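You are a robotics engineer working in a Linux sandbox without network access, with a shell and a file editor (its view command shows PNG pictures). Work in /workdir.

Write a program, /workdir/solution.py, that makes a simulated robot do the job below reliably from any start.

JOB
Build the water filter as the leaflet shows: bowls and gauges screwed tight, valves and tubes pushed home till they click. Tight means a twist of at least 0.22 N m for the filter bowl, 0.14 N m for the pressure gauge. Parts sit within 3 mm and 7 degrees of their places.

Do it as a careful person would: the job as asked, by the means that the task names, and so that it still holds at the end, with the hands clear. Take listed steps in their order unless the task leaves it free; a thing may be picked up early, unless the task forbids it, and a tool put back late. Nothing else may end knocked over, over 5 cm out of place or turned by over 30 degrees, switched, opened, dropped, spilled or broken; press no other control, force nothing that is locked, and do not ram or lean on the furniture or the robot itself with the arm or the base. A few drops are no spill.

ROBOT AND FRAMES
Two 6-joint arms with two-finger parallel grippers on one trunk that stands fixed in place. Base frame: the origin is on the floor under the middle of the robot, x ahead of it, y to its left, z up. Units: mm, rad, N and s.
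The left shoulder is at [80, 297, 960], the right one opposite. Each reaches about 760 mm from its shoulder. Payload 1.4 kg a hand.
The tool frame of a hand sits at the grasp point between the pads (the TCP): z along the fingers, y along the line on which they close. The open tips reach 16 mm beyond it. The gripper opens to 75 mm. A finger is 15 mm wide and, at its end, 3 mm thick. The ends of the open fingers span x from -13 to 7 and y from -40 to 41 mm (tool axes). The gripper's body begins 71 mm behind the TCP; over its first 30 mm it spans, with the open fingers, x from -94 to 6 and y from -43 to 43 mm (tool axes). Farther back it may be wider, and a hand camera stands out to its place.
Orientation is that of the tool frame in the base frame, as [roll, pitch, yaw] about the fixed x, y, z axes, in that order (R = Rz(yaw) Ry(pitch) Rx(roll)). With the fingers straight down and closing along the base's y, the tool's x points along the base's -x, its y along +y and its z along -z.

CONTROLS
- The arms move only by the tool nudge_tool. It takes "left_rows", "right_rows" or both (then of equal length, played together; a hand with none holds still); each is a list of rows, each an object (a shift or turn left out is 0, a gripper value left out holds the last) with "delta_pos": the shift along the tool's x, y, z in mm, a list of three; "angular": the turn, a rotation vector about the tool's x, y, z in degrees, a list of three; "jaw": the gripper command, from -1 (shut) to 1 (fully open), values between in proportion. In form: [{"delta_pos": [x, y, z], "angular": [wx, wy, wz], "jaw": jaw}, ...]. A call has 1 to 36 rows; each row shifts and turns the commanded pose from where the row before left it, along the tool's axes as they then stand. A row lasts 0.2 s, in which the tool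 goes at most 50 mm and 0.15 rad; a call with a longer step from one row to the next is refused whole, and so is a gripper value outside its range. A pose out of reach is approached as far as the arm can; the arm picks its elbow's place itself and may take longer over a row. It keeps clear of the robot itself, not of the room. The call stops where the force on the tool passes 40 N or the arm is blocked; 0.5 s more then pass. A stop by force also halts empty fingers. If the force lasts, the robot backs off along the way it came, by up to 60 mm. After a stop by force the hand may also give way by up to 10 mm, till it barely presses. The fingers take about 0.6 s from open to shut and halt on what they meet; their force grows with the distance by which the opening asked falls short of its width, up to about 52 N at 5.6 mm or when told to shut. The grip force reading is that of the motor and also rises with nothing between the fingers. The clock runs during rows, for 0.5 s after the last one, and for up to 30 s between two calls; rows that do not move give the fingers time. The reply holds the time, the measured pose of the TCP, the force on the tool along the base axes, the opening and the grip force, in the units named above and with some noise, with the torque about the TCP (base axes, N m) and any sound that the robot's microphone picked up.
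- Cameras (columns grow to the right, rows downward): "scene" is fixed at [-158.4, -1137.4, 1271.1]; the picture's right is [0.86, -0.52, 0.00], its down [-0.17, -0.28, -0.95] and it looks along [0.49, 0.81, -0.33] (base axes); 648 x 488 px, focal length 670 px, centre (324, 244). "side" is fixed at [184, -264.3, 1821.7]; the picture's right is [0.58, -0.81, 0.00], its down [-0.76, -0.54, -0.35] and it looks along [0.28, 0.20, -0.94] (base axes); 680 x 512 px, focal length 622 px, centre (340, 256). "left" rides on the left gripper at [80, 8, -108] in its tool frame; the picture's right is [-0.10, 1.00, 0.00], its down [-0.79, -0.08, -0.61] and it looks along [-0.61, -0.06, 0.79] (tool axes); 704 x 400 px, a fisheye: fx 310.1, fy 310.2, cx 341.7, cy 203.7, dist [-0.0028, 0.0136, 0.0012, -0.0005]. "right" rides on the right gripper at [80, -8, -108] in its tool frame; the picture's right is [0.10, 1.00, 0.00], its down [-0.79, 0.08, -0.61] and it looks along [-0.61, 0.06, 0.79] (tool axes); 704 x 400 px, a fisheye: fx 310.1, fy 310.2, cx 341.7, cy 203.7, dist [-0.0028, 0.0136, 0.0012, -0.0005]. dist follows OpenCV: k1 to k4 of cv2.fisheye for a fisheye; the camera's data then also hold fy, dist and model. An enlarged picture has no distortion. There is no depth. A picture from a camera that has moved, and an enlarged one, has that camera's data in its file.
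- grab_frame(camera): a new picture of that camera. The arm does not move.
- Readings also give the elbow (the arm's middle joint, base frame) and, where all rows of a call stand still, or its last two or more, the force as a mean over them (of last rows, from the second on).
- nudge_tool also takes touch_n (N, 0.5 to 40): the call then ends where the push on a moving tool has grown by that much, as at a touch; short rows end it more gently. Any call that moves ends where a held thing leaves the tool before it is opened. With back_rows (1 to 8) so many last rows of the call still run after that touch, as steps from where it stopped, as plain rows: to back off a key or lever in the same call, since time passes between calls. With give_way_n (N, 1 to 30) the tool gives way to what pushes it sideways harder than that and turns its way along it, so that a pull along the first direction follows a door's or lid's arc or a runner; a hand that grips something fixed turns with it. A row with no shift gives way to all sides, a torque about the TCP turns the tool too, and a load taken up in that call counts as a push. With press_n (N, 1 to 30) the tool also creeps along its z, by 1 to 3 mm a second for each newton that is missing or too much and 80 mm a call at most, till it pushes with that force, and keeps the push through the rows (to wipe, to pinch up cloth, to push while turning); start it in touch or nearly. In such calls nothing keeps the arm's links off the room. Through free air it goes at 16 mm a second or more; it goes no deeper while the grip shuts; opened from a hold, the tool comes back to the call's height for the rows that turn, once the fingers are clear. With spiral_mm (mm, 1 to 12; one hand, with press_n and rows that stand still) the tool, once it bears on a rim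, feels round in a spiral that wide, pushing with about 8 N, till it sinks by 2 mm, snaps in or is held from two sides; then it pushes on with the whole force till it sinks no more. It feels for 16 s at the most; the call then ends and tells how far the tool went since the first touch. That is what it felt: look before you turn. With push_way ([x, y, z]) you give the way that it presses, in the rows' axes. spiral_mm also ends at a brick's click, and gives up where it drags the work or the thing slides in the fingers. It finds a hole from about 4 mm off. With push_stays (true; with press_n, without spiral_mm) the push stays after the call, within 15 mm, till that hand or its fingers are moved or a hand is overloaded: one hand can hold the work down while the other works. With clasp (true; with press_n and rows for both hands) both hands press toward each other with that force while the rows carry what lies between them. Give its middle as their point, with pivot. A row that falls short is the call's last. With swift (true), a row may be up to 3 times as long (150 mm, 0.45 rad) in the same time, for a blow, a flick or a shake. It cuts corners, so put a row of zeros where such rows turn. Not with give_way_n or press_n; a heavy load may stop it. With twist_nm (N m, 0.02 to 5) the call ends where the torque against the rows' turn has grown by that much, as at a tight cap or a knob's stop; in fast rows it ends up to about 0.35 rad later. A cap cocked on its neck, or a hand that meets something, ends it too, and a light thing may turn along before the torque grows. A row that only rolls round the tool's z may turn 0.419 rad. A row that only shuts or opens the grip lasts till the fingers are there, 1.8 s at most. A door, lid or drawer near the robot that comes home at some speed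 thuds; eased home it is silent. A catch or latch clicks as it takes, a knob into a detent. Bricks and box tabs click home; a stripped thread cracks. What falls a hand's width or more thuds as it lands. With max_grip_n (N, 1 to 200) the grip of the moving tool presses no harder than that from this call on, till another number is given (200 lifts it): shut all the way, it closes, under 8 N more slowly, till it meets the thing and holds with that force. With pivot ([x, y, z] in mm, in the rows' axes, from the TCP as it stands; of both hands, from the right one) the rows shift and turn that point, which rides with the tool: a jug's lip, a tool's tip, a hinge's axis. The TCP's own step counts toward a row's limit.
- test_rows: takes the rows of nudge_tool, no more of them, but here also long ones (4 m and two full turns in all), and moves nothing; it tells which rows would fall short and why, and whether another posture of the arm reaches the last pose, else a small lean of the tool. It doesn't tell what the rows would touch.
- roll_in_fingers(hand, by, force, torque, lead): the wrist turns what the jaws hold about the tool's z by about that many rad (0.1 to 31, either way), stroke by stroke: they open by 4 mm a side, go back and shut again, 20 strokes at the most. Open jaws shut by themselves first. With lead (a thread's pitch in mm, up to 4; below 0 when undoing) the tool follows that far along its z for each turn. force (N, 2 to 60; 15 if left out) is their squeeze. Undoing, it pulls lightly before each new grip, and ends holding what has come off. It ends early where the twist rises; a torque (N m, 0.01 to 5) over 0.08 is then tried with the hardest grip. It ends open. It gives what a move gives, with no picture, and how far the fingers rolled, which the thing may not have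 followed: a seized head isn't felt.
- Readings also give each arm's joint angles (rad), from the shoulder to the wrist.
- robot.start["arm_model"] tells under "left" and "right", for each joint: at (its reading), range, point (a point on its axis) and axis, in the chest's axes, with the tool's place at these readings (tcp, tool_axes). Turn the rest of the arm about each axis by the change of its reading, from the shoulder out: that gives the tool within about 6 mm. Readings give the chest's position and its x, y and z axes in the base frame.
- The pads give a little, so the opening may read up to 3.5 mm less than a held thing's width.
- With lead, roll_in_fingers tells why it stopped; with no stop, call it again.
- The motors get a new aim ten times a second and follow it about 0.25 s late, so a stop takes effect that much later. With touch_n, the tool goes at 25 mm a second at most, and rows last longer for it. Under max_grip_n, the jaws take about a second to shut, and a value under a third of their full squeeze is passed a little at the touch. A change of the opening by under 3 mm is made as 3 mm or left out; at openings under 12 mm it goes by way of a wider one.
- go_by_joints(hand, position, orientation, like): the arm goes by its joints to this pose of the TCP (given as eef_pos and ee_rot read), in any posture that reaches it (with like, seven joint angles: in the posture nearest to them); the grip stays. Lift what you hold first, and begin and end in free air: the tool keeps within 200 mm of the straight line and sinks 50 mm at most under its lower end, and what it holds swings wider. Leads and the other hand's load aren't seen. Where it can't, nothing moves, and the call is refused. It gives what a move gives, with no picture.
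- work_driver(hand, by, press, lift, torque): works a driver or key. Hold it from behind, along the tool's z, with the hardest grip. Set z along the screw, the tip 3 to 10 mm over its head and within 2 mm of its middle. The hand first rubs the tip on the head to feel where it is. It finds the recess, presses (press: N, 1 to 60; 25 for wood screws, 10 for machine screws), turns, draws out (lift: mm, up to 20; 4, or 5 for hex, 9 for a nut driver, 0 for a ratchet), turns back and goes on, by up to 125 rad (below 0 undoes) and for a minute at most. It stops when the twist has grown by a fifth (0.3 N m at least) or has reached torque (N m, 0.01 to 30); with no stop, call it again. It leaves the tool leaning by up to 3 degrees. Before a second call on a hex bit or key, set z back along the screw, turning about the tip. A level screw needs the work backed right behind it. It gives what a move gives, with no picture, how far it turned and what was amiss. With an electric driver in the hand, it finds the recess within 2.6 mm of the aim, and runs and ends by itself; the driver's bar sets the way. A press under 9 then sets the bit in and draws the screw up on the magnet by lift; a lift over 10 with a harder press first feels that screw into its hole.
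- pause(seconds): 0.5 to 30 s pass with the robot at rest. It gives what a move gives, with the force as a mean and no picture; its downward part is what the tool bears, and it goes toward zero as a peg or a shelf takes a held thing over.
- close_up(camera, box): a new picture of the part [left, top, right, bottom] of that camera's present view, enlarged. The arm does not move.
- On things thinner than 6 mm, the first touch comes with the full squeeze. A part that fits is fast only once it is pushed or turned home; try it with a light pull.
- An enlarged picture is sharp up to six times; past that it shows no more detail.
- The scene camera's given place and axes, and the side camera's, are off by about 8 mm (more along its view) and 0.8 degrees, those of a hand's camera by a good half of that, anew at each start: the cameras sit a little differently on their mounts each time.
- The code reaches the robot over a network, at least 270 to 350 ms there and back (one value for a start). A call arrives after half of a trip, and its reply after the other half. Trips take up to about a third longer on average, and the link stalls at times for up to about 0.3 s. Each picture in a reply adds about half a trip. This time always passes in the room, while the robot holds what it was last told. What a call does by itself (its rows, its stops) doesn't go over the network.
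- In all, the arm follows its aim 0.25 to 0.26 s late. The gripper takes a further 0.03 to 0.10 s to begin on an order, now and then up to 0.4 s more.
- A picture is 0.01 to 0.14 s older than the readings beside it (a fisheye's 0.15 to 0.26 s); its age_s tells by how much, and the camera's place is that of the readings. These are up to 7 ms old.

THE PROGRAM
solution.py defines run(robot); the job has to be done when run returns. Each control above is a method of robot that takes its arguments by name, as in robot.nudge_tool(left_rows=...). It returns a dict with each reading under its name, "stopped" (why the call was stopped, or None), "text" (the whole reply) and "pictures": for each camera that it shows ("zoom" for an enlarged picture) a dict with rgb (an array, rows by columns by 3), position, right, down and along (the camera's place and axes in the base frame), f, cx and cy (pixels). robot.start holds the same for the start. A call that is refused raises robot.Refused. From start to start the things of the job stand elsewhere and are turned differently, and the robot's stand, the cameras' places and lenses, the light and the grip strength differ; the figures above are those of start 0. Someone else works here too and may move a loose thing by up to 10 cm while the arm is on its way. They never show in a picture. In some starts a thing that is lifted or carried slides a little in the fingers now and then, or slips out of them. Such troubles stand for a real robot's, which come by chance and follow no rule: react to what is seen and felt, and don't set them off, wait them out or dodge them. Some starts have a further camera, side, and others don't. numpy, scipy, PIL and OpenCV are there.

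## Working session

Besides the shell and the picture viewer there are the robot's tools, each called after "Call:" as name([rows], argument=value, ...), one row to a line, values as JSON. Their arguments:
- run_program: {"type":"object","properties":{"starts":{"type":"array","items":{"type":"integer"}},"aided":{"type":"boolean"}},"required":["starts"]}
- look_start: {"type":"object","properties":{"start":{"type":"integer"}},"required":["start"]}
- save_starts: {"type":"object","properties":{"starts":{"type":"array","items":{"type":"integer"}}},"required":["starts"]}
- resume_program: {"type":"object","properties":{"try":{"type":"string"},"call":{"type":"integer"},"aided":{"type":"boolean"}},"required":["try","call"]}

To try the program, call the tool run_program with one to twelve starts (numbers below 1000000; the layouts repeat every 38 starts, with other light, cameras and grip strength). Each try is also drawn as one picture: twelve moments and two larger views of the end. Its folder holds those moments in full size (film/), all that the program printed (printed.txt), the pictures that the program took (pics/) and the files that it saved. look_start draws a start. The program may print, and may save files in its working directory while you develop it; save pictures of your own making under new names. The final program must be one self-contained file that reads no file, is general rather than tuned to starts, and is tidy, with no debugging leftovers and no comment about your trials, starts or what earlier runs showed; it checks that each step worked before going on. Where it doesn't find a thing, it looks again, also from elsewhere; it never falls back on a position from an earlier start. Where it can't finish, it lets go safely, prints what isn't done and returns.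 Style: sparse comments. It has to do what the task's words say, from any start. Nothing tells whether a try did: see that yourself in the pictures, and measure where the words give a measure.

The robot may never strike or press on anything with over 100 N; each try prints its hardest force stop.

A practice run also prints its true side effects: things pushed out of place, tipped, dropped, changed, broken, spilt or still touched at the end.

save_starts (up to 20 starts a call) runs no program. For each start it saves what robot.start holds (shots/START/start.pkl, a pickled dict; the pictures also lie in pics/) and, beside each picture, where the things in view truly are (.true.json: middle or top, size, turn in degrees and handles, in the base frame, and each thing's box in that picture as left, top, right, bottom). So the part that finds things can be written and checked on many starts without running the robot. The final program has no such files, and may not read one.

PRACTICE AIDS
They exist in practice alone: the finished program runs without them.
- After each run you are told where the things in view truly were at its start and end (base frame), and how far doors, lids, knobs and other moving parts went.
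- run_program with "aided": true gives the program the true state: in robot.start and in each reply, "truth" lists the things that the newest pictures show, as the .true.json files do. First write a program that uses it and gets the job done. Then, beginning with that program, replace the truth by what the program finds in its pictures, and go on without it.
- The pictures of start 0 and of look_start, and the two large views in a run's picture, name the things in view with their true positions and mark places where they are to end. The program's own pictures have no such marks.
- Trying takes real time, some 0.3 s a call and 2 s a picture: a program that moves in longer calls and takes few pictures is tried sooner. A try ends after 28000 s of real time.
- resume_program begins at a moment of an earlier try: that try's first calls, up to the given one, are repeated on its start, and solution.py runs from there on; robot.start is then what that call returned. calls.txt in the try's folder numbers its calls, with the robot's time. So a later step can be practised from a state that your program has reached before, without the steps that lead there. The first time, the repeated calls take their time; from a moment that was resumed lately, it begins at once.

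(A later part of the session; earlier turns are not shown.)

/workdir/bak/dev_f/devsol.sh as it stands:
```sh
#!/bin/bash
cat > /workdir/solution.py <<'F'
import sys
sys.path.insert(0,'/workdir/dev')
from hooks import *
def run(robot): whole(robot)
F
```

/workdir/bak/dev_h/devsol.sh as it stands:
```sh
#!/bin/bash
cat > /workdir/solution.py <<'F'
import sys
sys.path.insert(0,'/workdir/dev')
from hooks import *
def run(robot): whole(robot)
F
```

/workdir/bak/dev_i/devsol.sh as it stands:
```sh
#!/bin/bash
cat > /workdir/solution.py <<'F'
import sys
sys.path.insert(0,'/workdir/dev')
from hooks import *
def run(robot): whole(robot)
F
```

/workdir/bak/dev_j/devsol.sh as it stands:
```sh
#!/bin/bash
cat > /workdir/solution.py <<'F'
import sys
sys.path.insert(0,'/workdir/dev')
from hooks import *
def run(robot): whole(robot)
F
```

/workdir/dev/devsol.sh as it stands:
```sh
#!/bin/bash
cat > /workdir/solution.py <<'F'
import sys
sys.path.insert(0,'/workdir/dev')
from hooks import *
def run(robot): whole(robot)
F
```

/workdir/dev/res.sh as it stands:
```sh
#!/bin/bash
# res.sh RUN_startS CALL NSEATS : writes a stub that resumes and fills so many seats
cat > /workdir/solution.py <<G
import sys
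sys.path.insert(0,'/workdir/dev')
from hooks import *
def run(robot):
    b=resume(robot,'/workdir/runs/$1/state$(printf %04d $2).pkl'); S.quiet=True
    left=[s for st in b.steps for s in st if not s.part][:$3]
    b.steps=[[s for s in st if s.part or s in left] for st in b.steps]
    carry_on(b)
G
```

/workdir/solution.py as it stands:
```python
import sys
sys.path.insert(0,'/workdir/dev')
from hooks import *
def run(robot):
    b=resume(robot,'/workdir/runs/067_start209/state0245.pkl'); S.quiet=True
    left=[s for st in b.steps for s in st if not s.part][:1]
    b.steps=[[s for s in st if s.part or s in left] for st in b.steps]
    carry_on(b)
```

```bash
cd /workdir; grep -v "twist\|see_held" runs/073_start211/log.txt | cut -c1-200 | head -80; dev/res.sh 067_start209 245 1
```

```text
[1239  2299s]    see outlet valve True (array([ 180.9, -264.8,    8.6]), 'err [ 4.2 -1.9  1.6] yaw 67/157.0 tilt 90.4/90')
[1241  2308s]    see outlet valve True (array([ 180.2, -264.4,    8.4]), 'err [ 3.5 -1.5  1.5] yaw 67/157.0 tilt 90.5/90')
[1241  2321s] pinch outlet valve right gap 50 tilt 53 incl -12 el 0.71 in part [ -3. -14.   1.] y [-0.9  -0.28  0.34] 12s
[1243  2329s]    see outlet valve True (array([ 180.7, -265.3,    8.2]), 'err [ 4.1 -2.6  1.1] yaw 67/157.0 tilt 90.2/90')
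[1245  2331s]    see outlet valve True (array([ 180.5, -265.5,    8.3]), 'err [ 4.3 -1.8  1.1] yaw -113/157.0 tilt 89.8/90')
[1245  2331s] TROUBLE Trouble the outlet valve is not as it was
[1250  2342s]    see outlet valve True (array([ 182.3, -265.9,    8.3]), 'err [ 5.7 -3.1  1.1] yaw 67/157.0 tilt 90.2/90')
[1250  2354s] pinch outlet valve right gap 68 tilt 52 incl 8 el 0.81 in part [  2. -15.  19.] y [-0.31 -0.32  0.89] 12s
[1252  2361s]    see outlet valve True (array([ 179.9, -265.6,    7.5]), 'err [ 3.4 -2.8  0.3] yaw 67/157.0 tilt 90.4/90')
[1254  2364s]    see outlet valve True (array([ 180.3, -265.8,    8. ]), 'err [ 3.8 -3.1  0.7] yaw 67/157.0 tilt 90.4/90')
[1256  2367s] drag [[-120.0, -1.0, 4.0], [-120.0, -1.0, 3.0]]
[1258  2370s]    grip F [ 8.6 -0.4  1.9] M [0.03 0.09 0.02] gap 53.5 grip 7.9
[1268  2389s]    see outlet valve True (array([  57.8, -265.8,    8.6]), 'err [ 4.1 -3.   1.7] yaw 68/157.0 tilt 90.1/90')
[1268  2392s] plan outlet valve at [  58. -266.    9.] c11.4 right h8 t130 120 rest [-130. -356.   13.] 0 2.9s
[1270  2396s]    see inlet tube True (array([ -71.3, -366.2,   41.1]), 'err [ 1.7 -1.2  0.1] yaw 42/-90.0 tilt 0.5/0')
[1270  2396s]    see outlet tube True (array([ -15.5, -366.4,   41.4]), 'err [ 1.5 -1.4  0.4] yaw 24/-90.0 tilt 0.4/0')
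[1270  2396s]    see outlet valve True (array([  58.2, -265.4,    8.4]), 'err [ 4.5 -2.5  1.5] yaw 67/157.0 tilt 90.3/90')
[1270  2399s] plan outlet valve at [  58. -265.    8.] c11.4 right h8 t130 120 rest [-130. -356.   13.] 0 2.6s
[1272  2405s]    see outlet valve True (array([  58. , -266.3,    8.9]), 'err [ 4.3 -3.4  1.9] yaw 67/157.0 tilt 90.3/90')
[1273  2407s]    see outlet valve True (array([  58.1, -266.2,    8.8]), 'err [ 4.4 -3.4  1.8] yaw 67/157.0 tilt 90.3/90')
[1279  2414s]    grip F [ 4.4 -2.   2. ] M [-0.06  0.06  0.05] gap 25.2 grip 53.4
[1287  2440s]    lower to -3.0 got [-1.1 -1.8 -0.6] F [-5.4  1.4 10.1] M [ 0.05 -0.09  0.03] gap 25.0 grip 53.2
[1290  2445s] put outlet valve [-123.7 -382.5    8.9]
[1290  2446s] plan outlet valve at [-124. -382.    9.] c6.2 right h42 t60 120 rest [ -20. -280.    0.] 1 1.6s
[1292  2450s]    see inlet tube True (array([ -71.9, -367.5,   41. ]), 'err [ 1.1 -2.5  0. ] yaw 43/-90.0 tilt 0.4/0')
[1292  2450s]    see outlet tube True (array([ -15.4, -367.8,   41.3]), 'err [ 1.6 -2.8  0.3] yaw 10/-90.0 tilt 0.3/0')
[1292  2450s]    see outlet valve True (array([-122.8, -381.2,    9. ]), 'err [-1.8 -3.7  2. ] yaw -90/0.0 tilt 90.1/90')
[1292  2452s] plan outlet valve at [-123. -381.    9.] c6.2 right h42 t60 120 rest [ -20. -280.    0.] 1 1.8s
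[1294  2456s]    see outlet valve True (array([-124.2, -380.9,    9.8]), 'err [-3.2 -3.5  2.9] yaw -90/0.0 tilt 89.9/90')
[1296  2459s]    see outlet valve True (array([-124.1, -381. ,   10. ]), 'err [-3.1 -3.5  3.1] yaw -90/0.0 tilt 89.9/90')
[1301  2464s]    grip F [-0.4 -0.6  1.9] M [-0.07  0.05  0.04] gap 25.2 grip 53.4
[1310  2493s]    lower to -3.0 got [ 3.4  0.  -0.3] F [-2.3  1.   4.6] M [-0.01  0.12 -0.04] gap 25.0 grip 52.6
[1313  2497s] put outlet valve [ -11.7 -273.2   24.5]
[1313  2497s] plan outlet valve at [ -12. -273.   24.] c3.2 right h42 t25 45 seat 0.4s
[1315  2502s]    see inlet tube True (array([ -71.9, -366.7,   40.9]), 'err [ 1.1 -1.7 -0.1] yaw 43/-90.0 tilt 0.5/0')
[1315  2502s]    see outlet tube False 
[1315  2502s]    see outlet valve True (array([ -10.7, -272.5,   24.4]), 'err [-0.7 -5.6 -0.1] yaw 15/150.0 tilt 0.1/0')
[1315  2503s] plan outlet valve at [ -11. -272.   24.] c3.2 right h42 t25 45 seat 0.4s
[1317  2506s]    see outlet valve True (array([ -10.6, -270.9,   24.6]), 'err [-0.5 -4.   0.1] yaw -18/150.0 tilt 0.5/0')
[1319  2509s]    see outlet valve True (array([ -10.8, -271.6,   24.9]), 'err [-0.8 -4.7  0.4] yaw -15/150.0 tilt 0.5/0')
[1327  2520s]    grip F [-7.7  0.1  2. ] M [ 0.01 -0.03 -0.02] gap 24.4 grip 53.0
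[1335  2543s]    peck [-3.1 -0.6  7.4 -0.   0.2  0.3] el 1.52 F [-4.2 -1.7 19.6] M [-0.24  0.21 -0.07] gap 24.4 grip 52.8
[1336  2547s]    peck [ 0.3 -0.2 -0.2 -0.1 -0.4  0.5] el 1.52 F [-3.2 -0.6  1.1] M [-0.03  0.09  0.01] gap 24.4 grip 52.5
[1338  2549s] entered outlet valve 8 calls
[1339  2551s]    lower to 0.0 got [-0.3  0.1  0.9] F [-4.9 -0.2  4.8] M [-0.09  0.12  0.04] gap 24.4 grip 53.5
[1340  2554s]    push 6 z 35.2 F [-4.5 -0.1  2.7] M [0.04 0.04 0.04] gap 24.4 grip 53.6
[1341  2559s]    push 12 z 35.3 F [-4.6 -2.5  1.4] M [ 0.04 -0.04  0.  ] gap 24.4 grip 52.8
[1342  2563s]    TEXT ['heard: snap'] {'heard': 'snap'}
[1342  2563s]    push 17 z 34.5 F [ 5.1 -0.5  0.4] M [0.31 0.45 0.11] gap 24.4 grip 53.0
[1346  2568s] check outlet valve True [0. 0. 0. 0. 0. 0.] TRUE [ -37. -148.   58.] yaw -89.0 tilt 0 want [ -32.7 -148.    58. ]
[1348  2571s] LEFT []
```

Call:
resume_program(try="067_start209", call=245, aided=true)

```text
start 209: the program ran to its end; ended at 690 s after 82 calls; force stops 0; side effects: none; picture: runs/074_start209/film.png
truly, at the start (base frame, mm): bowl gasket middle [365.0, 223.0, 755.0], turned -90.0 degrees; sediment cartridge middle [392.0, 293.0, 782.0], turned 51.0 degrees; bowl gasket middle [365.0, 135.0, 755.0], turned -90.0 degrees; carbon cartridge middle [545.0, 402.0, 782.0], turned 120.0 degrees; bowl gasket middle [365.0, 47.0, 755.0], turned -90.0 degrees; polishing cartridge middle [288.0, 213.0, 782.0], turned 110.0 degrees; filter bowl middle [390.0, -319.0, 767.0], turned -174.0 degrees; filter bowl middle [549.0, -189.0, 767.0], turned -90.0 degrees; filter bowl middle [646.0, -208.0, 767.0], turned -119.0 degrees; pressure gauge middle [438.0, 164.0, 757.0], turned -36.0 degrees; inlet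 valve middle [359.0, 589.0, 751.0], turned 154.0 degrees; inlet tube middle [442.0, -230.0, 781.0], turned -90.0 degrees; pressure gauge middle [346.0, 370.0, 757.0], turned 68.0 degrees; outlet valve middle [465.0, -122.0, 751.0], turned 77.0 degrees; outlet tube middle [498.0, -230.0, 781.0], turned -90.0 degrees
truly, at the end (base frame, mm): bowl gasket middle [524.0, 215.0, 773.0], turned 132.0 degrees; sediment cartridge middle [524.0, 215.0, 832.0], turned 36.0 degrees; bowl gasket middle [523.0, 135.0, 773.0], turned 75.0 degrees; carbon cartridge middle [523.0, 135.0, 832.0], turned 120.0 degrees; bowl gasket middle [522.0, 55.0, 773.0], turned -30.0 degrees; polishing cartridge middle [524.0, 55.0, 832.0], turned -99.0 degrees; filter bowl middle [390.0, -319.0, 767.0], turned -174.0 degrees; filter bowl middle [549.0, -189.0, 767.0], turned -90.0 degrees; filter bowl middle [646.0, -208.0, 767.0], turned -119.0 degrees; pressure gauge middle [438.0, 164.0, 757.0], turned -36.0 degrees; inlet valve middle [359.0, 589.0, 751.0], turned 154.0 degrees; inlet tube middle [442.0, -230.0, 781.0], turned -90.0 degrees; pressure gauge middle [346.0, 370.0, 757.0], turned 68.0 degrees; outlet valve middle [465.0, -122.0, 751.0], turned 77.0 degrees; outlet tube middle [498.0, -230.0, 781.0], turned -90.0 degrees
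Trying again: the polishing cartridge is not in its seat.
```

```bash
cd /workdir; grep -v "twist\|see_held" runs/074_start209/log.txt | cut -c1-200 | head -50; dev/devsol.sh; cat solution.py
```

```text
[ 248   381s]    see polishing cartridge True (array([-251.2,   38. ,   18.3]), 'err [ 0.8 -0.   1.3] yaw -174/96.0 tilt 89.8/91')
[ 250   386s]    see polishing cartridge True (array([-252.8,   37.9,   18.4]), 'err [-0.8 -0.1  1.4] yaw -174/96.0 tilt 89.7/91')
[ 250   405s] pinch polishing cartridge left gap 59 tilt 29 incl -3 el 2.08 in part [-13.  -1.  72.] y [ 0.05 -1.    0.01] 19s
[ 252   418s]    see polishing cartridge True (array([-252.8,   38. ,   19. ]), 'err [-0.8  0.   2. ] yaw -174/96.0 tilt 89.5/91')
[ 253   419s]    see polishing cartridge True (array([-252.8,   38. ,   19. ]), 'err [-0.8  0.   2. ] yaw -174/96.0 tilt 89.4/91')
[ 255   422s] drag [[88.0, 119.0, 4.0], [88.0, 119.0, 1.0]]
[ 257   426s]    grip F [ 1.  -0.2  0.2] M [-0.02  0.05 -0.06] gap 33.8 grip 5.8
[ 260   438s]    NUDGED polishing cartridge [-173.  152.   23.] by [ 7.  3. -6.] yaw 7.0 tilt 90
[ 262   441s]    NUDGED polishing cartridge [-166.  155.   17.] by [2. 1. 1.] yaw 0.0 tilt 90
[ 267   450s]    see polishing cartridge True (array([-164.4,  155.6,   18.8]), 'err [-0.4 -0.4  0.8] yaw -174/96.0 tilt 89.4/90')
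[ 267   451s] plan polishing cartridge at [-164.  156.   19.] c10.1 left h55 t-90 180 rest [-14. 357.  17.] 0 0.7s
[ 269   455s]    see gauge True (array([-170. ,  235.3,   14.8]), 'err [-1.   0.3 -0.7] yaw -31/68.0 tilt 0.6/0')
[ 269   455s]    see gauge True (array([-78.2,  29.1,  14.5]), 'err [-1.2  0.1 -1. ] yaw 29/-36.0 tilt 0.7/0')
[ 269   455s]    see polishing cartridge True (array([-165.1,  155.9,   18.7]), 'err [-1.1 -0.1  0.7] yaw -174/96.0 tilt 89.4/90')
[ 269   456s] plan polishing cartridge at [-165.  156.   19.] c10.0 left h55 t-90 180 rest [-14. 357.  17.] 0 0.8s
[ 271   460s]    see polishing cartridge True (array([-165.8,  156. ,   19.2]), 'err [-1.8  0.   1.2] yaw -174/96.0 tilt 89.1/90')
[ 272   461s]    see polishing cartridge True (array([-165.9,  156.1,   19.2]), 'err [-1.9  0.1  1.2] yaw -174/96.0 tilt 89.0/90')
[ 276   467s]    grip F [-2.6  0.7  2.6] M [ 0.   -0.13 -0.03] gap 33.4 grip 53.7
[ 282   485s]    lower to -3.0 got [ 0.3 -1.3  0.5] F [-5.  -2.1  7.8] M [-0.11  0.14 -0.02] gap 33.4 grip 53.7
[ 285   489s] put polishing cartridge [-35.1 318.3  17.5]
[ 285   490s] plan polishing cartridge at [-35. 318.  18.] c3.5 left h55 t-45 180 seat 0.3s
[ 287   492s]    see gauge False 
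[ 287   492s]    see polishing cartridge True (array([-32.3, 316.9,  18.1]), 'err [-1.3 -0.1  0.1] yaw -120/150.0 tilt 89.7/90')
[ 287   492s] plan polishing cartridge at [-32. 317.  18.] c3.3 left h68 t-40 180 seat 0.3s
[ 289   497s]    see polishing cartridge True (array([-34.3, 317.8,  17.5]), 'err [-3.3  0.8 -0.5] yaw -120/150.0 tilt 89.8/90')
[ 290   498s]    see polishing cartridge True (array([-34.2, 317.8,  17.4]), 'err [-3.2  0.8 -0.6] yaw -120/150.0 tilt 89.7/90')
[ 296   505s]    grip F [-3.4 -0.4  3. ] M [-0.02  0.01  0.07] gap 33.8 grip 54.0
[ 305   536s]    peck [ 0.8  0.3  1.5  0.2  0.4 -0.2] el 1.02 F [-0.7  0.4  1.7] M [-0.03  0.08  0.  ] gap 33.8 grip 53.9
[ 307   539s] entered polishing cartridge 7 calls
[ 308   541s]    lower to -3.0 got [1.1 1.8 1.1] F [-1.9  2.5  4.2] M [-0.11  0.16  0.  ] gap 33.8 grip 54.4
[ 309   544s]    push 6.0 z 51.9 F [-2.9  3.6  0.3] M [-0.01 -0.03  0.01] gap 33.8 grip 54.5
[ 319   559s] check polishing cartridge False [-1.  -0.2  3.3 -0.1  0.   0. ] TRUE [  9. -80.  92.] yaw -99.0 tilt 0 want [  8.5 -80.   91.9]
[ 319   559s] TROUBLE Trouble the polishing cartridge is not in its seat
[ 324   567s] check polishing cartridge True [0. 0. 0. 0. 0. 0.] TRUE [  9. -80.  92.] yaw -99.0 tilt 0 want [  8.5 -80.   91.9]
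[ 325   568s] check polishing cartridge True [0. 0. 0. 0. 0. 0.] TRUE [  9. -80.  92.] yaw -99.0 tilt 0 want [  8.5 -80.   91.9]
[ 327   571s] LEFT []
import sys
sys.path.insert(0,'/workdir/dev')
from hooks import *
def run(robot): whole(robot)
```

Call:
run_program(starts=[88,89,90,91,92,93,94,95,96,97,228,229], aided=true)

```text
start 88: the program ran to its end; ended at 3036 s after 1259 calls; force stops 0; side effects: none; picture: runs/075_start88/film.png
truly, at the start (base frame, mm): bowl gasket middle [365.0, 73.0, 755.0], turned -90.0 degrees; sediment cartridge middle [615.0, 417.0, 782.0], turned -48.0 degrees; bowl gasket middle [365.0, -15.0, 755.0], turned -90.0 degrees; carbon cartridge middle [406.0, 223.0, 782.0], turned -49.0 degrees; bowl gasket middle [365.0, -103.0, 755.0], turned -90.0 degrees; polishing cartridge middle [611.0, 298.0, 782.0], turned 139.0 degrees; filter bowl middle [331.0, -362.0, 767.0], turned 107.0 degrees; filter bowl middle [387.0, -204.0, 767.0], turned -32.0 degrees; filter bowl middle [657.0, -384.0, 767.0], turned -7.0 degrees; pressure gauge middle [525.0, 248.0, 757.0], turned -2.0 degrees; inlet valve middle [325.0, 459.0, 751.0], turned 88.0 degrees; inlet tube middle [442.0, -380.0, 781.0], turned -90.0 degrees; pressure gauge middle [494.0, 315.0, 757.0], turned -106.0 degrees; outlet valve middle [416.0, -310.0, 751.0], turned -135.0 degrees; outlet tube middle [498.0, -380.0, 781.0], turned -90.0 degrees
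truly, at the end (base frame, mm): bowl gasket middle [523.0, 65.0, 773.0], turned -54.0 degrees; sediment cartridge middle [522.0, 65.0, 832.0], turned -53.0 degrees; bowl gasket middle [523.0, -15.0, 773.0], turned -151.0 degrees; carbon cartridge middle [523.0, -15.0, 832.0], turned -77.0 degrees; bowl gasket middle [523.0, -95.0, 773.0], turned 105.0 degrees; polishing cartridge middle [523.0, -96.0, 832.0], turned 123.0 degrees; filter bowl middle [523.0, -95.0, 839.0], turned 179.0 degrees; filter bowl middle [523.0, 65.0, 839.0], turned 169.0 degrees; filter bowl middle [523.0, -15.0, 839.0], turned 174.0 degrees; pressure gauge middle [544.0, 133.0, 787.0], turned -92.0 degrees; inlet valve middle [478.0, 133.0, 798.0], turned -90.0 degrees; inlet tube middle [482.0, 133.0, 842.0], turned -44.0 degrees; pressure gauge middle [544.0, -163.0, 787.0], turned -106.0 degrees; outlet valve middle [478.0, -163.0, 798.0], turned -89.0 degrees; outlet tube middle [482.0, -163.0, 842.0], turned -90.0 degrees
The water filter is built.

start 89: the program ran to its end; ended at 3241 s after 1404 calls; force stops 0; side effects: none; picture: runs/075_start89/film.png
truly, at the start (base frame, mm): bowl gasket middle [415.0, -77.0, 755.0], turned -90.0 degrees; sediment cartridge middle [744.0, 103.0, 782.0], turned 70.0 degrees; bowl gasket middle [415.0, -165.0, 755.0], turned -90.0 degrees; carbon cartridge middle [362.0, 240.0, 782.0], turned -11.0 degrees; bowl gasket middle [415.0, -253.0, 755.0], turned -90.0 degrees; polishing cartridge middle [344.0, -210.0, 782.0], turned -59.0 degrees; filter bowl middle [424.0, -626.0, 767.0], turned 114.0 degrees; filter bowl middle [742.0, -485.0, 767.0], turned 152.0 degrees; filter bowl middle [396.0, -406.0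, 767.0], turned 29.0 degrees; pressure gauge middle [590.0, 107.0, 757.0], turned 111.0 degrees; inlet valve middle [490.0, -27.0, 752.0], turned -18.0 degrees; inlet tube middle [492.0, -530.0, 781.0], turned -90.0 degrees; pressure gauge middle [433.0, 101.0, 757.0], turned 72.0 degrees; outlet valve middle [546.0, -437.0, 751.0], turned 130.0 degrees; outlet tube middle [548.0, -530.0, 781.0], turned -90.0 degrees
truly, at the end (base frame, mm): bowl gasket middle [573.0, -85.0, 773.0], turned -135.0 degrees; sediment cartridge middle [573.0, -85.0, 832.0], turned 93.0 degrees; bowl gasket middle [573.0, -165.0, 773.0], turned -121.0 degrees; carbon cartridge middle [573.0, -165.0, 832.0], turned -71.0 degrees; bowl gasket middle [573.0, -245.0, 773.0], turned 105.0 degrees; polishing cartridge middle [574.0, -245.0, 832.0], turned -59.0 degrees; filter bowl middle [573.0, -245.0, 839.0], turned -93.0 degrees; filter bowl middle [573.0, -165.0, 839.0], turned -85.0 degrees; filter bowl middle [573.0, -85.0, 839.0], turned -9.0 degrees; pressure gauge middle [594.0, -17.0, 787.0], turned 21.0 degrees; inlet valve middle [528.0, -17.0, 798.0], turned -91.0 degrees; inlet tube middle [532.0, -17.0, 842.0], turned -75.0 degrees; pressure gauge middle [594.0, -313.0, 787.0], turned 134.0 degrees; outlet valve middle [528.0, -313.0, 798.0], turned -90.0 degrees; outlet tube middle [532.0, -313.0, 842.0], turned -59.0 degrees
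Trying again: the bowl is not as it was.
The water filter is built.

start 90: the program ran to its end; ended at 2710 s after 1175 calls; force stops 0; side effects: none; picture: runs/075_start90/film.png
truly, at the start (base frame, mm): bowl gasket middle [365.0, 73.0, 755.0], turned -90.0 degrees; sediment cartridge middle [313.0, 473.0, 782.0], turned 153.0 degrees; bowl gasket middle [365.0, -15.0, 755.0], turned -90.0 degrees; carbon cartridge middle [417.0, 217.0, 782.0], turned 124.0 degrees; bowl gasket middle [365.0, -103.0, 755.0], turned -90.0 degrees; polishing cartridge middle [301.0, 361.0, 782.0], turned 94.0 degrees; filter bowl middle [396.0, -239.0, 767.0], turned -13.0 degrees; filter bowl middle [288.0, -244.0, 767.0], turned 104.0 degrees; filter bowl middle [487.0, -476.0, 767.0], turned 67.0 degrees; pressure gauge middle [574.0, 342.0, 757.0], turned 65.0 degrees; inlet valve middle [505.0, 237.0, 751.0], turned 43.0 degrees; inlet tube middle [442.0, -380.0, 781.0], turned -90.0 degrees; pressure gauge middle [342.0, 284.0, 757.0], turned -121.0 degrees; outlet valve middle [704.0, -327.0, 751.0], turned -30.0 degrees; outlet tube middle [498.0, -380.0, 781.0], turned -90.0 degrees
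truly, at the end (base frame, mm): bowl gasket middle [523.0, 65.0, 773.0], turned 75.0 degrees; sediment cartridge middle [524.0, 64.0, 832.0], turned 108.0 degrees; bowl gasket middle [523.0, -14.0, 773.0], turned -45.0 degrees; carbon cartridge middle [523.0, -16.0, 832.0], turned 79.0 degrees; bowl gasket middle [523.0, -95.0, 773.0], turned -121.0 degrees; polishing cartridge middle [524.0, -95.0, 832.0], turned -31.0 degrees; filter bowl middle [523.0, 65.0, 840.0], turned 164.0 degrees; filter bowl middle [523.0, -15.0, 840.0], turned 146.0 degrees; filter bowl middle [523.0, -95.0, 839.0], turned -92.0 degrees; pressure gauge middle [544.0, 133.0, 787.0], turned -26.0 degrees; inlet valve middle [478.0, 133.0, 798.0], turned -91.0 degrees; inlet tube middle [482.0, 133.0, 842.0], turned -46.0 degrees; pressure gauge middle [544.0, -163.0, 787.0], turned -121.0 degrees; outlet valve middle [478.0, -163.0, 798.0], turned -90.0 degrees; outlet tube middle [482.0, -163.0, 842.0], turned -89.0 degrees
Trying again: the bowl slipped out of the fingers.
The water filter is built.

start 91: the program ran to its end; ended at 3035 s after 1310 calls; force stops 0; side effects: none; picture: runs/075_start91/film.png
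truly, at the start (base frame, mm): bowl gasket middle [415.0, -27.0, 755.0], turned -90.0 degrees; sediment cartridge middle [612.0, 236.0, 782.0], turned -51.0 degrees; bowl gasket middle [415.0, -115.0, 755.0], turned -90.0 degrees; carbon cartridge middle [497.0, 208.0, 782.0], turned 123.0 degrees; bowl gasket middle [415.0, -203.0, 755.0], turned -90.0 degrees; polishing cartridge middle [467.0, 303.0, 782.0], turned -180.0 degrees; filter bowl middle [346.0, -335.0, 766.0], turned -164.0 degrees; filter bowl middle [499.0, -360.0, 767.0], turned -53.0 degrees; filter bowl middle [754.0, -505.0, 767.0], turned -62.0 degrees; pressure gauge middle [413.0, 147.0, 757.0], turned -5.0 degrees; inlet valve middle [488.0, 42.0, 753.0], turned 30.0 degrees; inlet tube middle [492.0, -480.0, 781.0], turned -90.0 degrees; pressure gauge middle [402.0, 294.0, 757.0], turned 162.0 degrees; outlet valve middle [383.0, -538.0, 751.0], turned 72.0 degrees; outlet tube middle [548.0, -480.0, 781.0], turned -90.0 degrees
truly, at the end (base frame, mm): bowl gasket middle [573.0, -35.0, 773.0], turned -150.0 degrees; sediment cartridge middle [574.0, -35.0, 832.0], turned -142.0 degrees; bowl gasket middle [574.0, -116.0, 773.0], turned 179.0 degrees; carbon cartridge middle [572.0, -115.0, 832.0], turned 108.0 degrees; bowl gasket middle [572.0, -195.0, 773.0], turned -136.0 degrees; polishing cartridge middle [573.0, -195.0, 832.0], turned 114.0 degrees; filter bowl middle [573.0, -115.0, 839.0], turned 164.0 degrees; filter bowl middle [573.0, -35.0, 840.0], turned 163.0 degrees; filter bowl middle [573.0, -195.0, 839.0], turned -178.0 degrees; pressure gauge middle [594.0, 33.0, 787.0], turned -95.0 degrees; inlet valve middle [528.0, 33.0, 798.0], turned -90.0 degrees; inlet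 tube middle [532.0, 33.0, 842.0], turned -75.0 degrees; pressure gauge middle [594.0, -263.0, 787.0], turned 147.0 degrees; outlet valve middle [528.0, -263.0, 798.0], turned -90.0 degrees; outlet tube middle [532.0, -263.0, 842.0], turned -88.0 degrees
Trying again: the hand was stopped while turning the bowl.
The water filter is built.

start 92: the program ran to its end; ended at 356 s after 176 calls; force stops 0; side effects: none; picture: runs/075_start92/film.png
truly, at the start (base frame, mm): bowl gasket middle [465.0, 23.0, 755.0], turned -90.0 degrees; sediment cartridge middle [420.0, 276.0, 782.0], turned 48.0 degrees; bowl gasket middle [465.0, -65.0, 755.0], turned -90.0 degrees; carbon cartridge middle [578.0, 177.0, 782.0], turned -56.0 degrees; bowl gasket middle [465.0, -153.0, 755.0], turned -90.0 degrees; polishing cartridge middle [511.0, 125.0, 782.0], turned -78.0 degrees; filter bowl middle [458.0, -315.0, 767.0], turned 91.0 degrees; filter bowl middle [796.0, -370.0, 767.0], turned -174.0 degrees; filter bowl middle [588.0, -345.0, 767.0], turned -75.0 degrees; pressure gauge middle [526.0, 285.0, 757.0], turned 42.0 degrees; inlet valve middle [683.0, 262.0, 751.0], turned 161.0 degrees; inlet tube middle [542.0, -430.0, 781.0], turned -90.0 degrees; pressure gauge middle [550.0, 377.0, 757.0], turned 37.0 degrees; outlet valve middle [543.0, -545.0, 751.0], turned 111.0 degrees; outlet tube middle [598.0, -430.0, 781.0], turned -90.0 degrees
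truly, at the end (base frame, mm): bowl gasket middle [615.0, 20.0, 786.0], turned -17.0 degrees; sediment cartridge middle [420.0, 276.0, 782.0], turned 48.0 degrees; bowl gasket middle [624.0, -65.0, 773.0], turned -166.0 degrees; carbon cartridge middle [578.0, 177.0, 782.0], turned -56.0 degrees; bowl gasket middle [623.0, -145.0, 773.0], turned -174.0 degrees; polishing cartridge middle [511.0, 125.0, 782.0], turned -78.0 degrees; filter bowl middle [458.0, -315.0, 767.0], turned 91.0 degrees; filter bowl middle [796.0, -370.0, 767.0], turned -174.0 degrees; filter bowl middle [588.0, -345.0, 767.0], turned -75.0 degrees; pressure gauge middle [526.0, 285.0, 757.0], turned 42.0 degrees; inlet valve middle [683.0, 262.0, 751.0], turned 161.0 degrees; inlet tube middle [542.0, -430.0, 781.0], turned -90.0 degrees; pressure gauge middle [550.0, 377.0, 757.0], turned 37.0 degrees; outlet valve middle [543.0, -545.0, 751.0], turned 111.0 degrees; outlet tube middle [598.0, -430.0, 781.0], turned -90.0 degrees; leaflet middle [804.0, -65.0, 873.0], turned -90.0 degrees
Trying again: the hand is held back.
Trying again: no gasket can be taken.
Trying again: no gasket can be taken.

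start 93: the program ran to its end; ended at 3179 s after 1361 calls; force stops 0; side effects: none; picture: runs/075_start93/film.png
truly, at the start (base frame, mm): bowl gasket middle [415.0, 173.0, 755.0], turned -90.0 degrees; sediment cartridge middle [350.0, 199.0, 782.0], turned -153.0 degrees; bowl gasket middle [415.0, 85.0, 755.0], turned -90.0 degrees; carbon cartridge middle [441.0, 407.0, 782.0], turned -7.0 degrees; bowl gasket middle [415.0, -3.0, 755.0], turned -90.0 degrees; polishing cartridge middle [451.0, 536.0, 782.0], turned 9.0 degrees; filter bowl middle [448.0, -179.0, 767.0], turned -115.0 degrees; filter bowl middle [690.0, -281.0, 767.0], turned -134.0 degrees; filter bowl middle [449.0, -373.0, 767.0], turned -104.0 degrees; pressure gauge middle [420.0, 253.0, 757.0], turned -96.0 degrees; inlet valve middle [391.0, 347.0, 751.0], turned 55.0 degrees; inlet tube middle [492.0, -280.0, 781.0], turned -90.0 degrees; pressure gauge middle [576.0, 345.0, 757.0], turned 32.0 degrees; outlet valve middle [678.0, -166.0, 751.0], turned 121.0 degrees; outlet tube middle [548.0, -280.0, 781.0], turned -90.0 degrees
truly, at the end (base frame, mm): bowl gasket middle [573.0, 165.0, 773.0], turned -39.0 degrees; sediment cartridge middle [572.0, 165.0, 832.0], turned 177.0 degrees; bowl gasket middle [573.0, 86.0, 773.0], turned 1.0 degrees; carbon cartridge middle [572.0, 85.0, 832.0], turned -36.0 degrees; bowl gasket middle [573.0, 5.0, 773.0], turned -31.0 degrees; polishing cartridge middle [573.0, 4.0, 832.0], turned -36.0 degrees; filter bowl middle [573.0, 165.0, 839.0], turned 163.0 degrees; filter bowl middle [573.0, 85.0, 839.0], turned 179.0 degrees; filter bowl middle [573.0, 5.0, 839.0], turned -169.0 degrees; pressure gauge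 middle [594.0, -63.0, 787.0], turned -110.0 degrees; inlet valve middle [528.0, 233.0, 798.0], turned -90.0 degrees; inlet tube middle [532.0, 233.0, 842.0], turned -8.0 degrees; pressure gauge middle [594.0, 233.0, 787.0], turned 25.0 degrees; outlet valve middle [528.0, -63.0, 798.0], turned -90.0 degrees; outlet tube middle [532.0, -63.0, 842.0], turned -91.0 degrees
Trying again: the outlet valve has slid in the fingers.
The water filter is built.

start 94: the program ran to its end; ended at 2915 s after 1223 calls; force stops 0; side effects: none; picture: runs/075_start94/film.png
truly, at the start (base frame, mm): bowl gasket middle [365.0, 23.0, 755.0], turned -90.0 degrees; sediment cartridge middle [404.0, 427.0, 782.0], turned 1.0 degrees; bowl gasket middle [365.0, -65.0, 755.0], turned -90.0 degrees; carbon cartridge middle [530.0, 311.0, 782.0], turned 99.0 degrees; bowl gasket middle [365.0, -153.0, 755.0], turned -90.0 degrees; polishing cartridge middle [563.0, 171.0, 782.0], turned -173.0 degrees; filter bowl middle [351.0, -403.0, 767.0], turned -174.0 degrees; filter bowl middle [414.0, -483.0, 767.0], turned 136.0 degrees; filter bowl middle [469.0, -324.0, 767.0], turned -180.0 degrees; pressure gauge middle [479.0, 165.0, 757.0], turned -174.0 degrees; inlet valve middle [645.0, 257.0, 751.0], turned 140.0 degrees; inlet tube middle [442.0, -430.0, 781.0], turned -90.0 degrees; pressure gauge middle [348.0, 217.0, 757.0], turned 133.0 degrees; outlet valve middle [315.0, -474.0, 751.0], turned -94.0 degrees; outlet tube middle [498.0, -430.0, 781.0], turned -90.0 degrees
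truly, at the end (base frame, mm): bowl gasket middle [523.0, 15.0, 773.0], turned -30.0 degrees; sediment cartridge middle [524.0, 14.0, 832.0], turned -44.0 degrees; bowl gasket middle [524.0, -65.0, 773.0], turned -137.0 degrees; carbon cartridge middle [523.0, -65.0, 832.0], turned 70.0 degrees; bowl gasket middle [523.0, -145.0, 773.0], turned 104.0 degrees; polishing cartridge middle [522.0, -145.0, 832.0], turned 164.0 degrees; filter bowl middle [523.0, -65.0, 840.0], turned 167.0 degrees; filter bowl middle [523.0, -145.0, 839.0], turned -69.0 degrees; filter bowl middle [523.0, 15.0, 840.0], turned 164.0 degrees; pressure gauge middle [544.0, 83.0, 787.0], turned 110.0 degrees; inlet valve middle [478.0, 83.0, 798.0], turned -91.0 degrees; inlet tube middle [482.0, 83.0, 842.0], turned -75.0 degrees; pressure gauge middle [544.0, -213.0, 787.0], turned 177.0 degrees; outlet valve middle [478.0, -213.0, 798.0], turned -89.0 degrees; outlet tube middle [482.0, -213.0, 842.0], turned -90.0 degrees
The water filter is built.

start 95: the program ran to its end; ended at 3434 s after 1446 calls; force stops 0; side effects: none; picture: runs/075_start95/film.png
truly, at the start (base frame, mm): bowl gasket middle [365.0, 223.0, 755.0], turned -90.0 degrees; sediment cartridge middle [392.0, 293.0, 782.0], turned 51.0 degrees; bowl gasket middle [365.0, 135.0, 755.0], turned -90.0 degrees; carbon cartridge middle [545.0, 402.0, 782.0], turned 120.0 degrees; bowl gasket middle [365.0, 47.0, 755.0], turned -90.0 degrees; polishing cartridge middle [288.0, 213.0, 782.0], turned 110.0 degrees; filter bowl middle [390.0, -319.0, 767.0], turned -174.0 degrees; filter bowl middle [549.0, -189.0, 767.0], turned -90.0 degrees; filter bowl middle [646.0, -208.0, 767.0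], turned -119.0 degrees; pressure gauge middle [438.0, 164.0, 757.0], turned -36.0 degrees; inlet valve middle [359.0, 589.0, 751.0], turned 154.0 degrees; inlet tube middle [442.0, -230.0, 781.0], turned -90.0 degrees; pressure gauge middle [346.0, 370.0, 757.0], turned 68.0 degrees; outlet valve middle [465.0, -122.0, 751.0], turned 77.0 degrees; outlet tube middle [498.0, -230.0, 781.0], turned -90.0 degrees
truly, at the end (base frame, mm): bowl gasket middle [523.0, 215.0, 773.0], turned -32.0 degrees; sediment cartridge middle [523.0, 214.0, 832.0], turned 36.0 degrees; bowl gasket middle [523.0, 135.0, 773.0], turned 75.0 degrees; carbon cartridge middle [523.0, 136.0, 832.0], turned 120.0 degrees; bowl gasket middle [523.0, 55.0, 773.0], turned -17.0 degrees; polishing cartridge middle [523.0, 55.0, 832.0], turned 48.0 degrees; filter bowl middle [523.0, 55.0, 839.0], turned -17.0 degrees; filter bowl middle [523.0, 215.0, 839.0], turned -157.0 degrees; filter bowl middle [523.0, 135.0, 839.0], turned 178.0 degrees; pressure gauge middle [544.0, 283.0, 787.0], turned -124.0 degrees; inlet valve middle [478.0, 283.0, 798.0], turned -91.0 degrees; inlet tube middle [482.0, 283.0, 842.0], turned -12.0 degrees; pressure gauge middle [544.0, -13.0, 787.0], turned -173.0 degrees; outlet valve middle [478.0, -13.0, 798.0], turned -89.0 degrees; outlet tube middle [482.0, -13.0, 842.0], turned -90.0 degrees
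Trying again: the gasket slipped out of the fingers.
Trying again: the bowl has slid in the fingers.
The water filter is built.

start 96: the program ran to its end; ended at 3140 s after 1305 calls; force stops 0; side effects: none; picture: runs/075_start96/film.png
truly, at the start (base frame, mm): bowl gasket middle [365.0, 73.0, 755.0], turned -90.0 degrees; sediment cartridge middle [690.0, 275.0, 782.0], turned -107.0 degrees; bowl gasket middle [365.0, -15.0, 755.0], turned -90.0 degrees; carbon cartridge middle [489.0, 223.0, 782.0], turned 91.0 degrees; bowl gasket middle [365.0, -103.0, 755.0], turned -90.0 degrees; polishing cartridge middle [481.0, 345.0, 782.0], turned 43.0 degrees; filter bowl middle [625.0, -312.0, 767.0], turned -169.0 degrees; filter bowl middle [436.0, -223.0, 767.0], turned 98.0 degrees; filter bowl middle [521.0, -490.0, 767.0], turned -177.0 degrees; pressure gauge middle [372.0, 445.0, 757.0], turned 44.0 degrees; inlet valve middle [639.0, 377.0, 751.0], turned -139.0 degrees; inlet tube middle [442.0, -380.0, 781.0], turned -90.0 degrees; pressure gauge middle [331.0, 205.0, 757.0], turned -98.0 degrees; outlet valve middle [315.0, -502.0, 751.0], turned -115.0 degrees; outlet tube middle [498.0, -380.0, 781.0], turned -90.0 degrees
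truly, at the end (base frame, mm): bowl gasket middle [523.0, 64.0, 773.0], turned -1.0 degrees; sediment cartridge middle [523.0, 64.0, 832.0], turned 110.0 degrees; bowl gasket middle [523.0, -15.0, 773.0], turned -123.0 degrees; carbon cartridge middle [523.0, -15.0, 832.0], turned 30.0 degrees; bowl gasket middle [523.0, -95.0, 773.0], turned -60.0 degrees; polishing cartridge middle [523.0, -95.0, 832.0], turned 30.0 degrees; filter bowl middle [523.0, -15.0, 840.0], turned 118.0 degrees; filter bowl middle [523.0, 65.0, 840.0], turned 104.0 degrees; filter bowl middle [523.0, -95.0, 840.0], turned -91.0 degrees; pressure gauge middle [544.0, -163.0, 787.0], turned 104.0 degrees; inlet valve middle [478.0, 133.0, 798.0], turned -90.0 degrees; inlet tube middle [482.0, 133.0, 842.0], turned -60.0 degrees; pressure gauge middle [544.0, 133.0, 787.0], turned -54.0 degrees; outlet valve middle [478.0, -163.0, 798.0], turned -89.0 degrees; outlet tube middle [482.0, -163.0, 842.0], turned -89.0 degrees
Trying again: the hand is held back.
Trying again: no sediment cartridge can be taken.
Trying again: the carbon cartridge is not as it was.
Trying again: the gauge is not as it was.
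Trying again: the outlet valve slipped out of the fingers.
The water filter is built.

start 97: the program ran to its end; ended at 3574 s after 1508 calls; force stops 0; side effects: none; picture: runs/075_start97/film.png
truly, at the start (base frame, mm): bowl gasket middle [415.0, 73.0, 755.0], turned -90.0 degrees; sediment cartridge middle [533.0, 183.0, 782.0], turned -37.0 degrees; bowl gasket middle [415.0, -15.0, 755.0], turned -90.0 degrees; carbon cartridge middle [436.0, 445.0, 782.0], turned -26.0 degrees; bowl gasket middle [415.0, -103.0, 755.0], turned -90.0 degrees; polishing cartridge middle [693.0, 283.0, 782.0], turned -91.0 degrees; filter bowl middle [606.0, -441.0, 767.0], turned 155.0 degrees; filter bowl middle [440.0, -262.0, 767.0], turned 114.0 degrees; filter bowl middle [566.0, -277.0, 767.0], turned -128.0 degrees; pressure gauge middle [397.0, 370.0, 757.0], turned -134.0 degrees; inlet valve middle [387.0, 253.0, 751.0], turned 168.0 degrees; inlet tube middle [492.0, -380.0, 781.0], turned -90.0 degrees; pressure gauge middle [599.0, 285.0, 757.0], turned 34.0 degrees; outlet valve middle [748.0, -281.0, 751.0], turned 157.0 degrees; outlet tube middle [548.0, -380.0, 781.0], turned -90.0 degrees
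truly, at the end (base frame, mm): bowl gasket middle [573.0, 65.0, 773.0], turned -18.0 degrees; sediment cartridge middle [574.0, 64.0, 832.0], turned -38.0 degrees; bowl gasket middle [573.0, -15.0, 773.0], turned -135.0 degrees; carbon cartridge middle [573.0, -16.0, 832.0], turned -42.0 degrees; bowl gasket middle [573.0, -95.0, 773.0], turned -165.0 degrees; polishing cartridge middle [573.0, -94.0, 832.0], turned -121.0 degrees; filter bowl middle [573.0, -95.0, 840.0], turned -73.0 degrees; filter bowl middle [573.0, 65.0, 840.0], turned 162.0 degrees; filter bowl middle [573.0, -15.0, 839.0], turned 100.0 degrees; pressure gauge middle [594.0, -163.0, 787.0], turned -104.0 degrees; inlet valve middle [528.0, 133.0, 798.0], turned -91.0 degrees; inlet tube middle [532.0, 133.0, 842.0], turned -60.0 degrees; pressure gauge middle [594.0, 133.0, 787.0], turned -42.0 degrees; outlet valve middle [528.0, -163.0, 798.0], turned -90.0 degrees; outlet tube middle [532.0, -163.0, 842.0], turned -86.0 degrees
Trying again: the place is out of reach.
Trying again: the outlet valve is not as it was.
Trying again: the outlet valve slipped out of the fingers.
The water filter is built.

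start 228: the program ran to its end; ended at 3308 s after 1444 calls; force stops 0; side effects: none; picture: runs/075_start228/film.png
truly, at the start (base frame, mm): bowl gasket middle [415.0, 73.0, 755.0], turned -90.0 degrees; sediment cartridge middle [530.0, 405.0, 782.0], turned 81.0 degrees; bowl gasket middle [415.0, -15.0, 755.0], turned -90.0 degrees; carbon cartridge middle [364.0, 328.0, 782.0], turned 160.0 degrees; bowl gasket middle [415.0, -103.0, 755.0], turned -90.0 degrees; polishing cartridge middle [474.0, 238.0, 782.0], turned -152.0 degrees; filter bowl middle [761.0, -331.0, 767.0], turned 51.0 degrees; filter bowl middle [372.0, -457.0, 767.0], turned 25.0 degrees; filter bowl middle [429.0, -338.0, 767.0], turned -175.0 degrees; pressure gauge middle [401.0, 182.0, 757.0], turned 7.0 degrees; inlet valve middle [576.0, 281.0, 751.0], turned -152.0 degrees; inlet tube middle [492.0, -380.0, 781.0], turned -90.0 degrees; pressure gauge middle [632.0, 356.0, 757.0], turned 103.0 degrees; outlet valve middle [481.0, -471.0, 751.0], turned 135.0 degrees; outlet tube middle [548.0, -380.0, 781.0], turned -90.0 degrees
truly, at the end (base frame, mm): bowl gasket middle [574.0, 65.0, 773.0], turned -16.0 degrees; sediment cartridge middle [573.0, 65.0, 832.0], turned 50.0 degrees; bowl gasket middle [573.0, -15.0, 773.0], turned -152.0 degrees; carbon cartridge middle [574.0, -15.0, 832.0], turned 56.0 degrees; bowl gasket middle [573.0, -95.0, 773.0], turned -151.0 degrees; polishing cartridge middle [573.0, -95.0, 832.0], turned 178.0 degrees; filter bowl middle [573.0, -15.0, 839.0], turned -170.0 degrees; filter bowl middle [573.0, -95.0, 839.0], turned 176.0 degrees; filter bowl middle [573.0, 65.0, 839.0], turned 124.0 degrees;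 pressure gauge middle [594.0, 133.0, 787.0], turned -98.0 degrees; inlet valve middle [528.0, 133.0, 798.0], turned -90.0 degrees; inlet tube middle [532.0, 133.0, 842.0], turned -60.0 degrees; pressure gauge middle [594.0, -163.0, 787.0], turned 133.0 degrees; outlet valve middle [528.0, -163.0, 798.0], turned -90.0 degrees; outlet tube middle [532.0, -163.0, 842.0], turned -90.0 degrees
Trying again: the hand was stopped while turning the bowl.
The water filter is built.

start 229: the program ran to its end; ended at 3269 s after 1426 calls; force stops 0; side effects: none; picture: runs/075_start229/film.png
truly, at the start (base frame, mm): bowl gasket middle [415.0, 173.0, 755.0], turned -90.0 degrees; sediment cartridge middle [430.0, 405.0, 782.0], turned 173.0 degrees; bowl gasket middle [415.0, 85.0, 755.0], turned -90.0 degrees; carbon cartridge middle [368.0, 260.0, 782.0], turned -136.0 degrees; bowl gasket middle [415.0, -3.0, 755.0], turned -90.0 degrees; polishing cartridge middle [519.0, 492.0, 782.0], turned -70.0 degrees; filter bowl middle [368.0, -351.0, 767.0], turned 0.0 degrees; filter bowl middle [441.0, -165.0, 767.0], turned -39.0 degrees; filter bowl middle [691.0, -197.0, 767.0], turned 144.0 degrees; pressure gauge middle [446.0, 270.0, 757.0], turned 8.0 degrees; inlet valve middle [371.0, 490.0, 751.0], turned -59.0 degrees; inlet tube middle [492.0, -280.0, 781.0], turned -90.0 degrees; pressure gauge middle [567.0, 399.0, 757.0], turned 127.0 degrees; outlet valve middle [489.0, -42.0, 751.0], turned -2.0 degrees; outlet tube middle [548.0, -280.0, 781.0], turned -90.0 degrees
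truly, at the end (base frame, mm): bowl gasket middle [572.0, 165.0, 773.0], turned -15.0 degrees; sediment cartridge middle [572.0, 165.0, 832.0], turned 158.0 degrees; bowl gasket middle [573.0, 86.0, 773.0], turned -47.0 degrees; carbon cartridge middle [572.0, 85.0, 832.0], turned -161.0 degrees; bowl gasket middle [573.0, 5.0, 773.0], turned -34.0 degrees; polishing cartridge middle [572.0, 5.0, 832.0], turned -70.0 degrees; filter bowl middle [573.0, 5.0, 839.0], turned -36.0 degrees; filter bowl middle [573.0, 165.0, 839.0], turned -168.0 degrees; filter bowl middle [573.0, 85.0, 839.0], turned 177.0 degrees; pressure gauge middle [594.0, 233.0, 787.0], turned -67.0 degrees; inlet valve middle [528.0, 233.0, 798.0], turned -90.0 degrees; inlet tube middle [532.0, 233.0, 842.0], turned -37.0 degrees; pressure gauge middle [594.0, -63.0, 787.0], turned 157.0 degrees; outlet valve middle [528.0, -63.0, 798.0], turned -90.0 degrees; outlet tube middle [532.0, -63.0, 842.0], turned -91.0 degrees
Trying again: the bowl is not as it was.
Trying again: the hand is held back.
The water filter is built.
```

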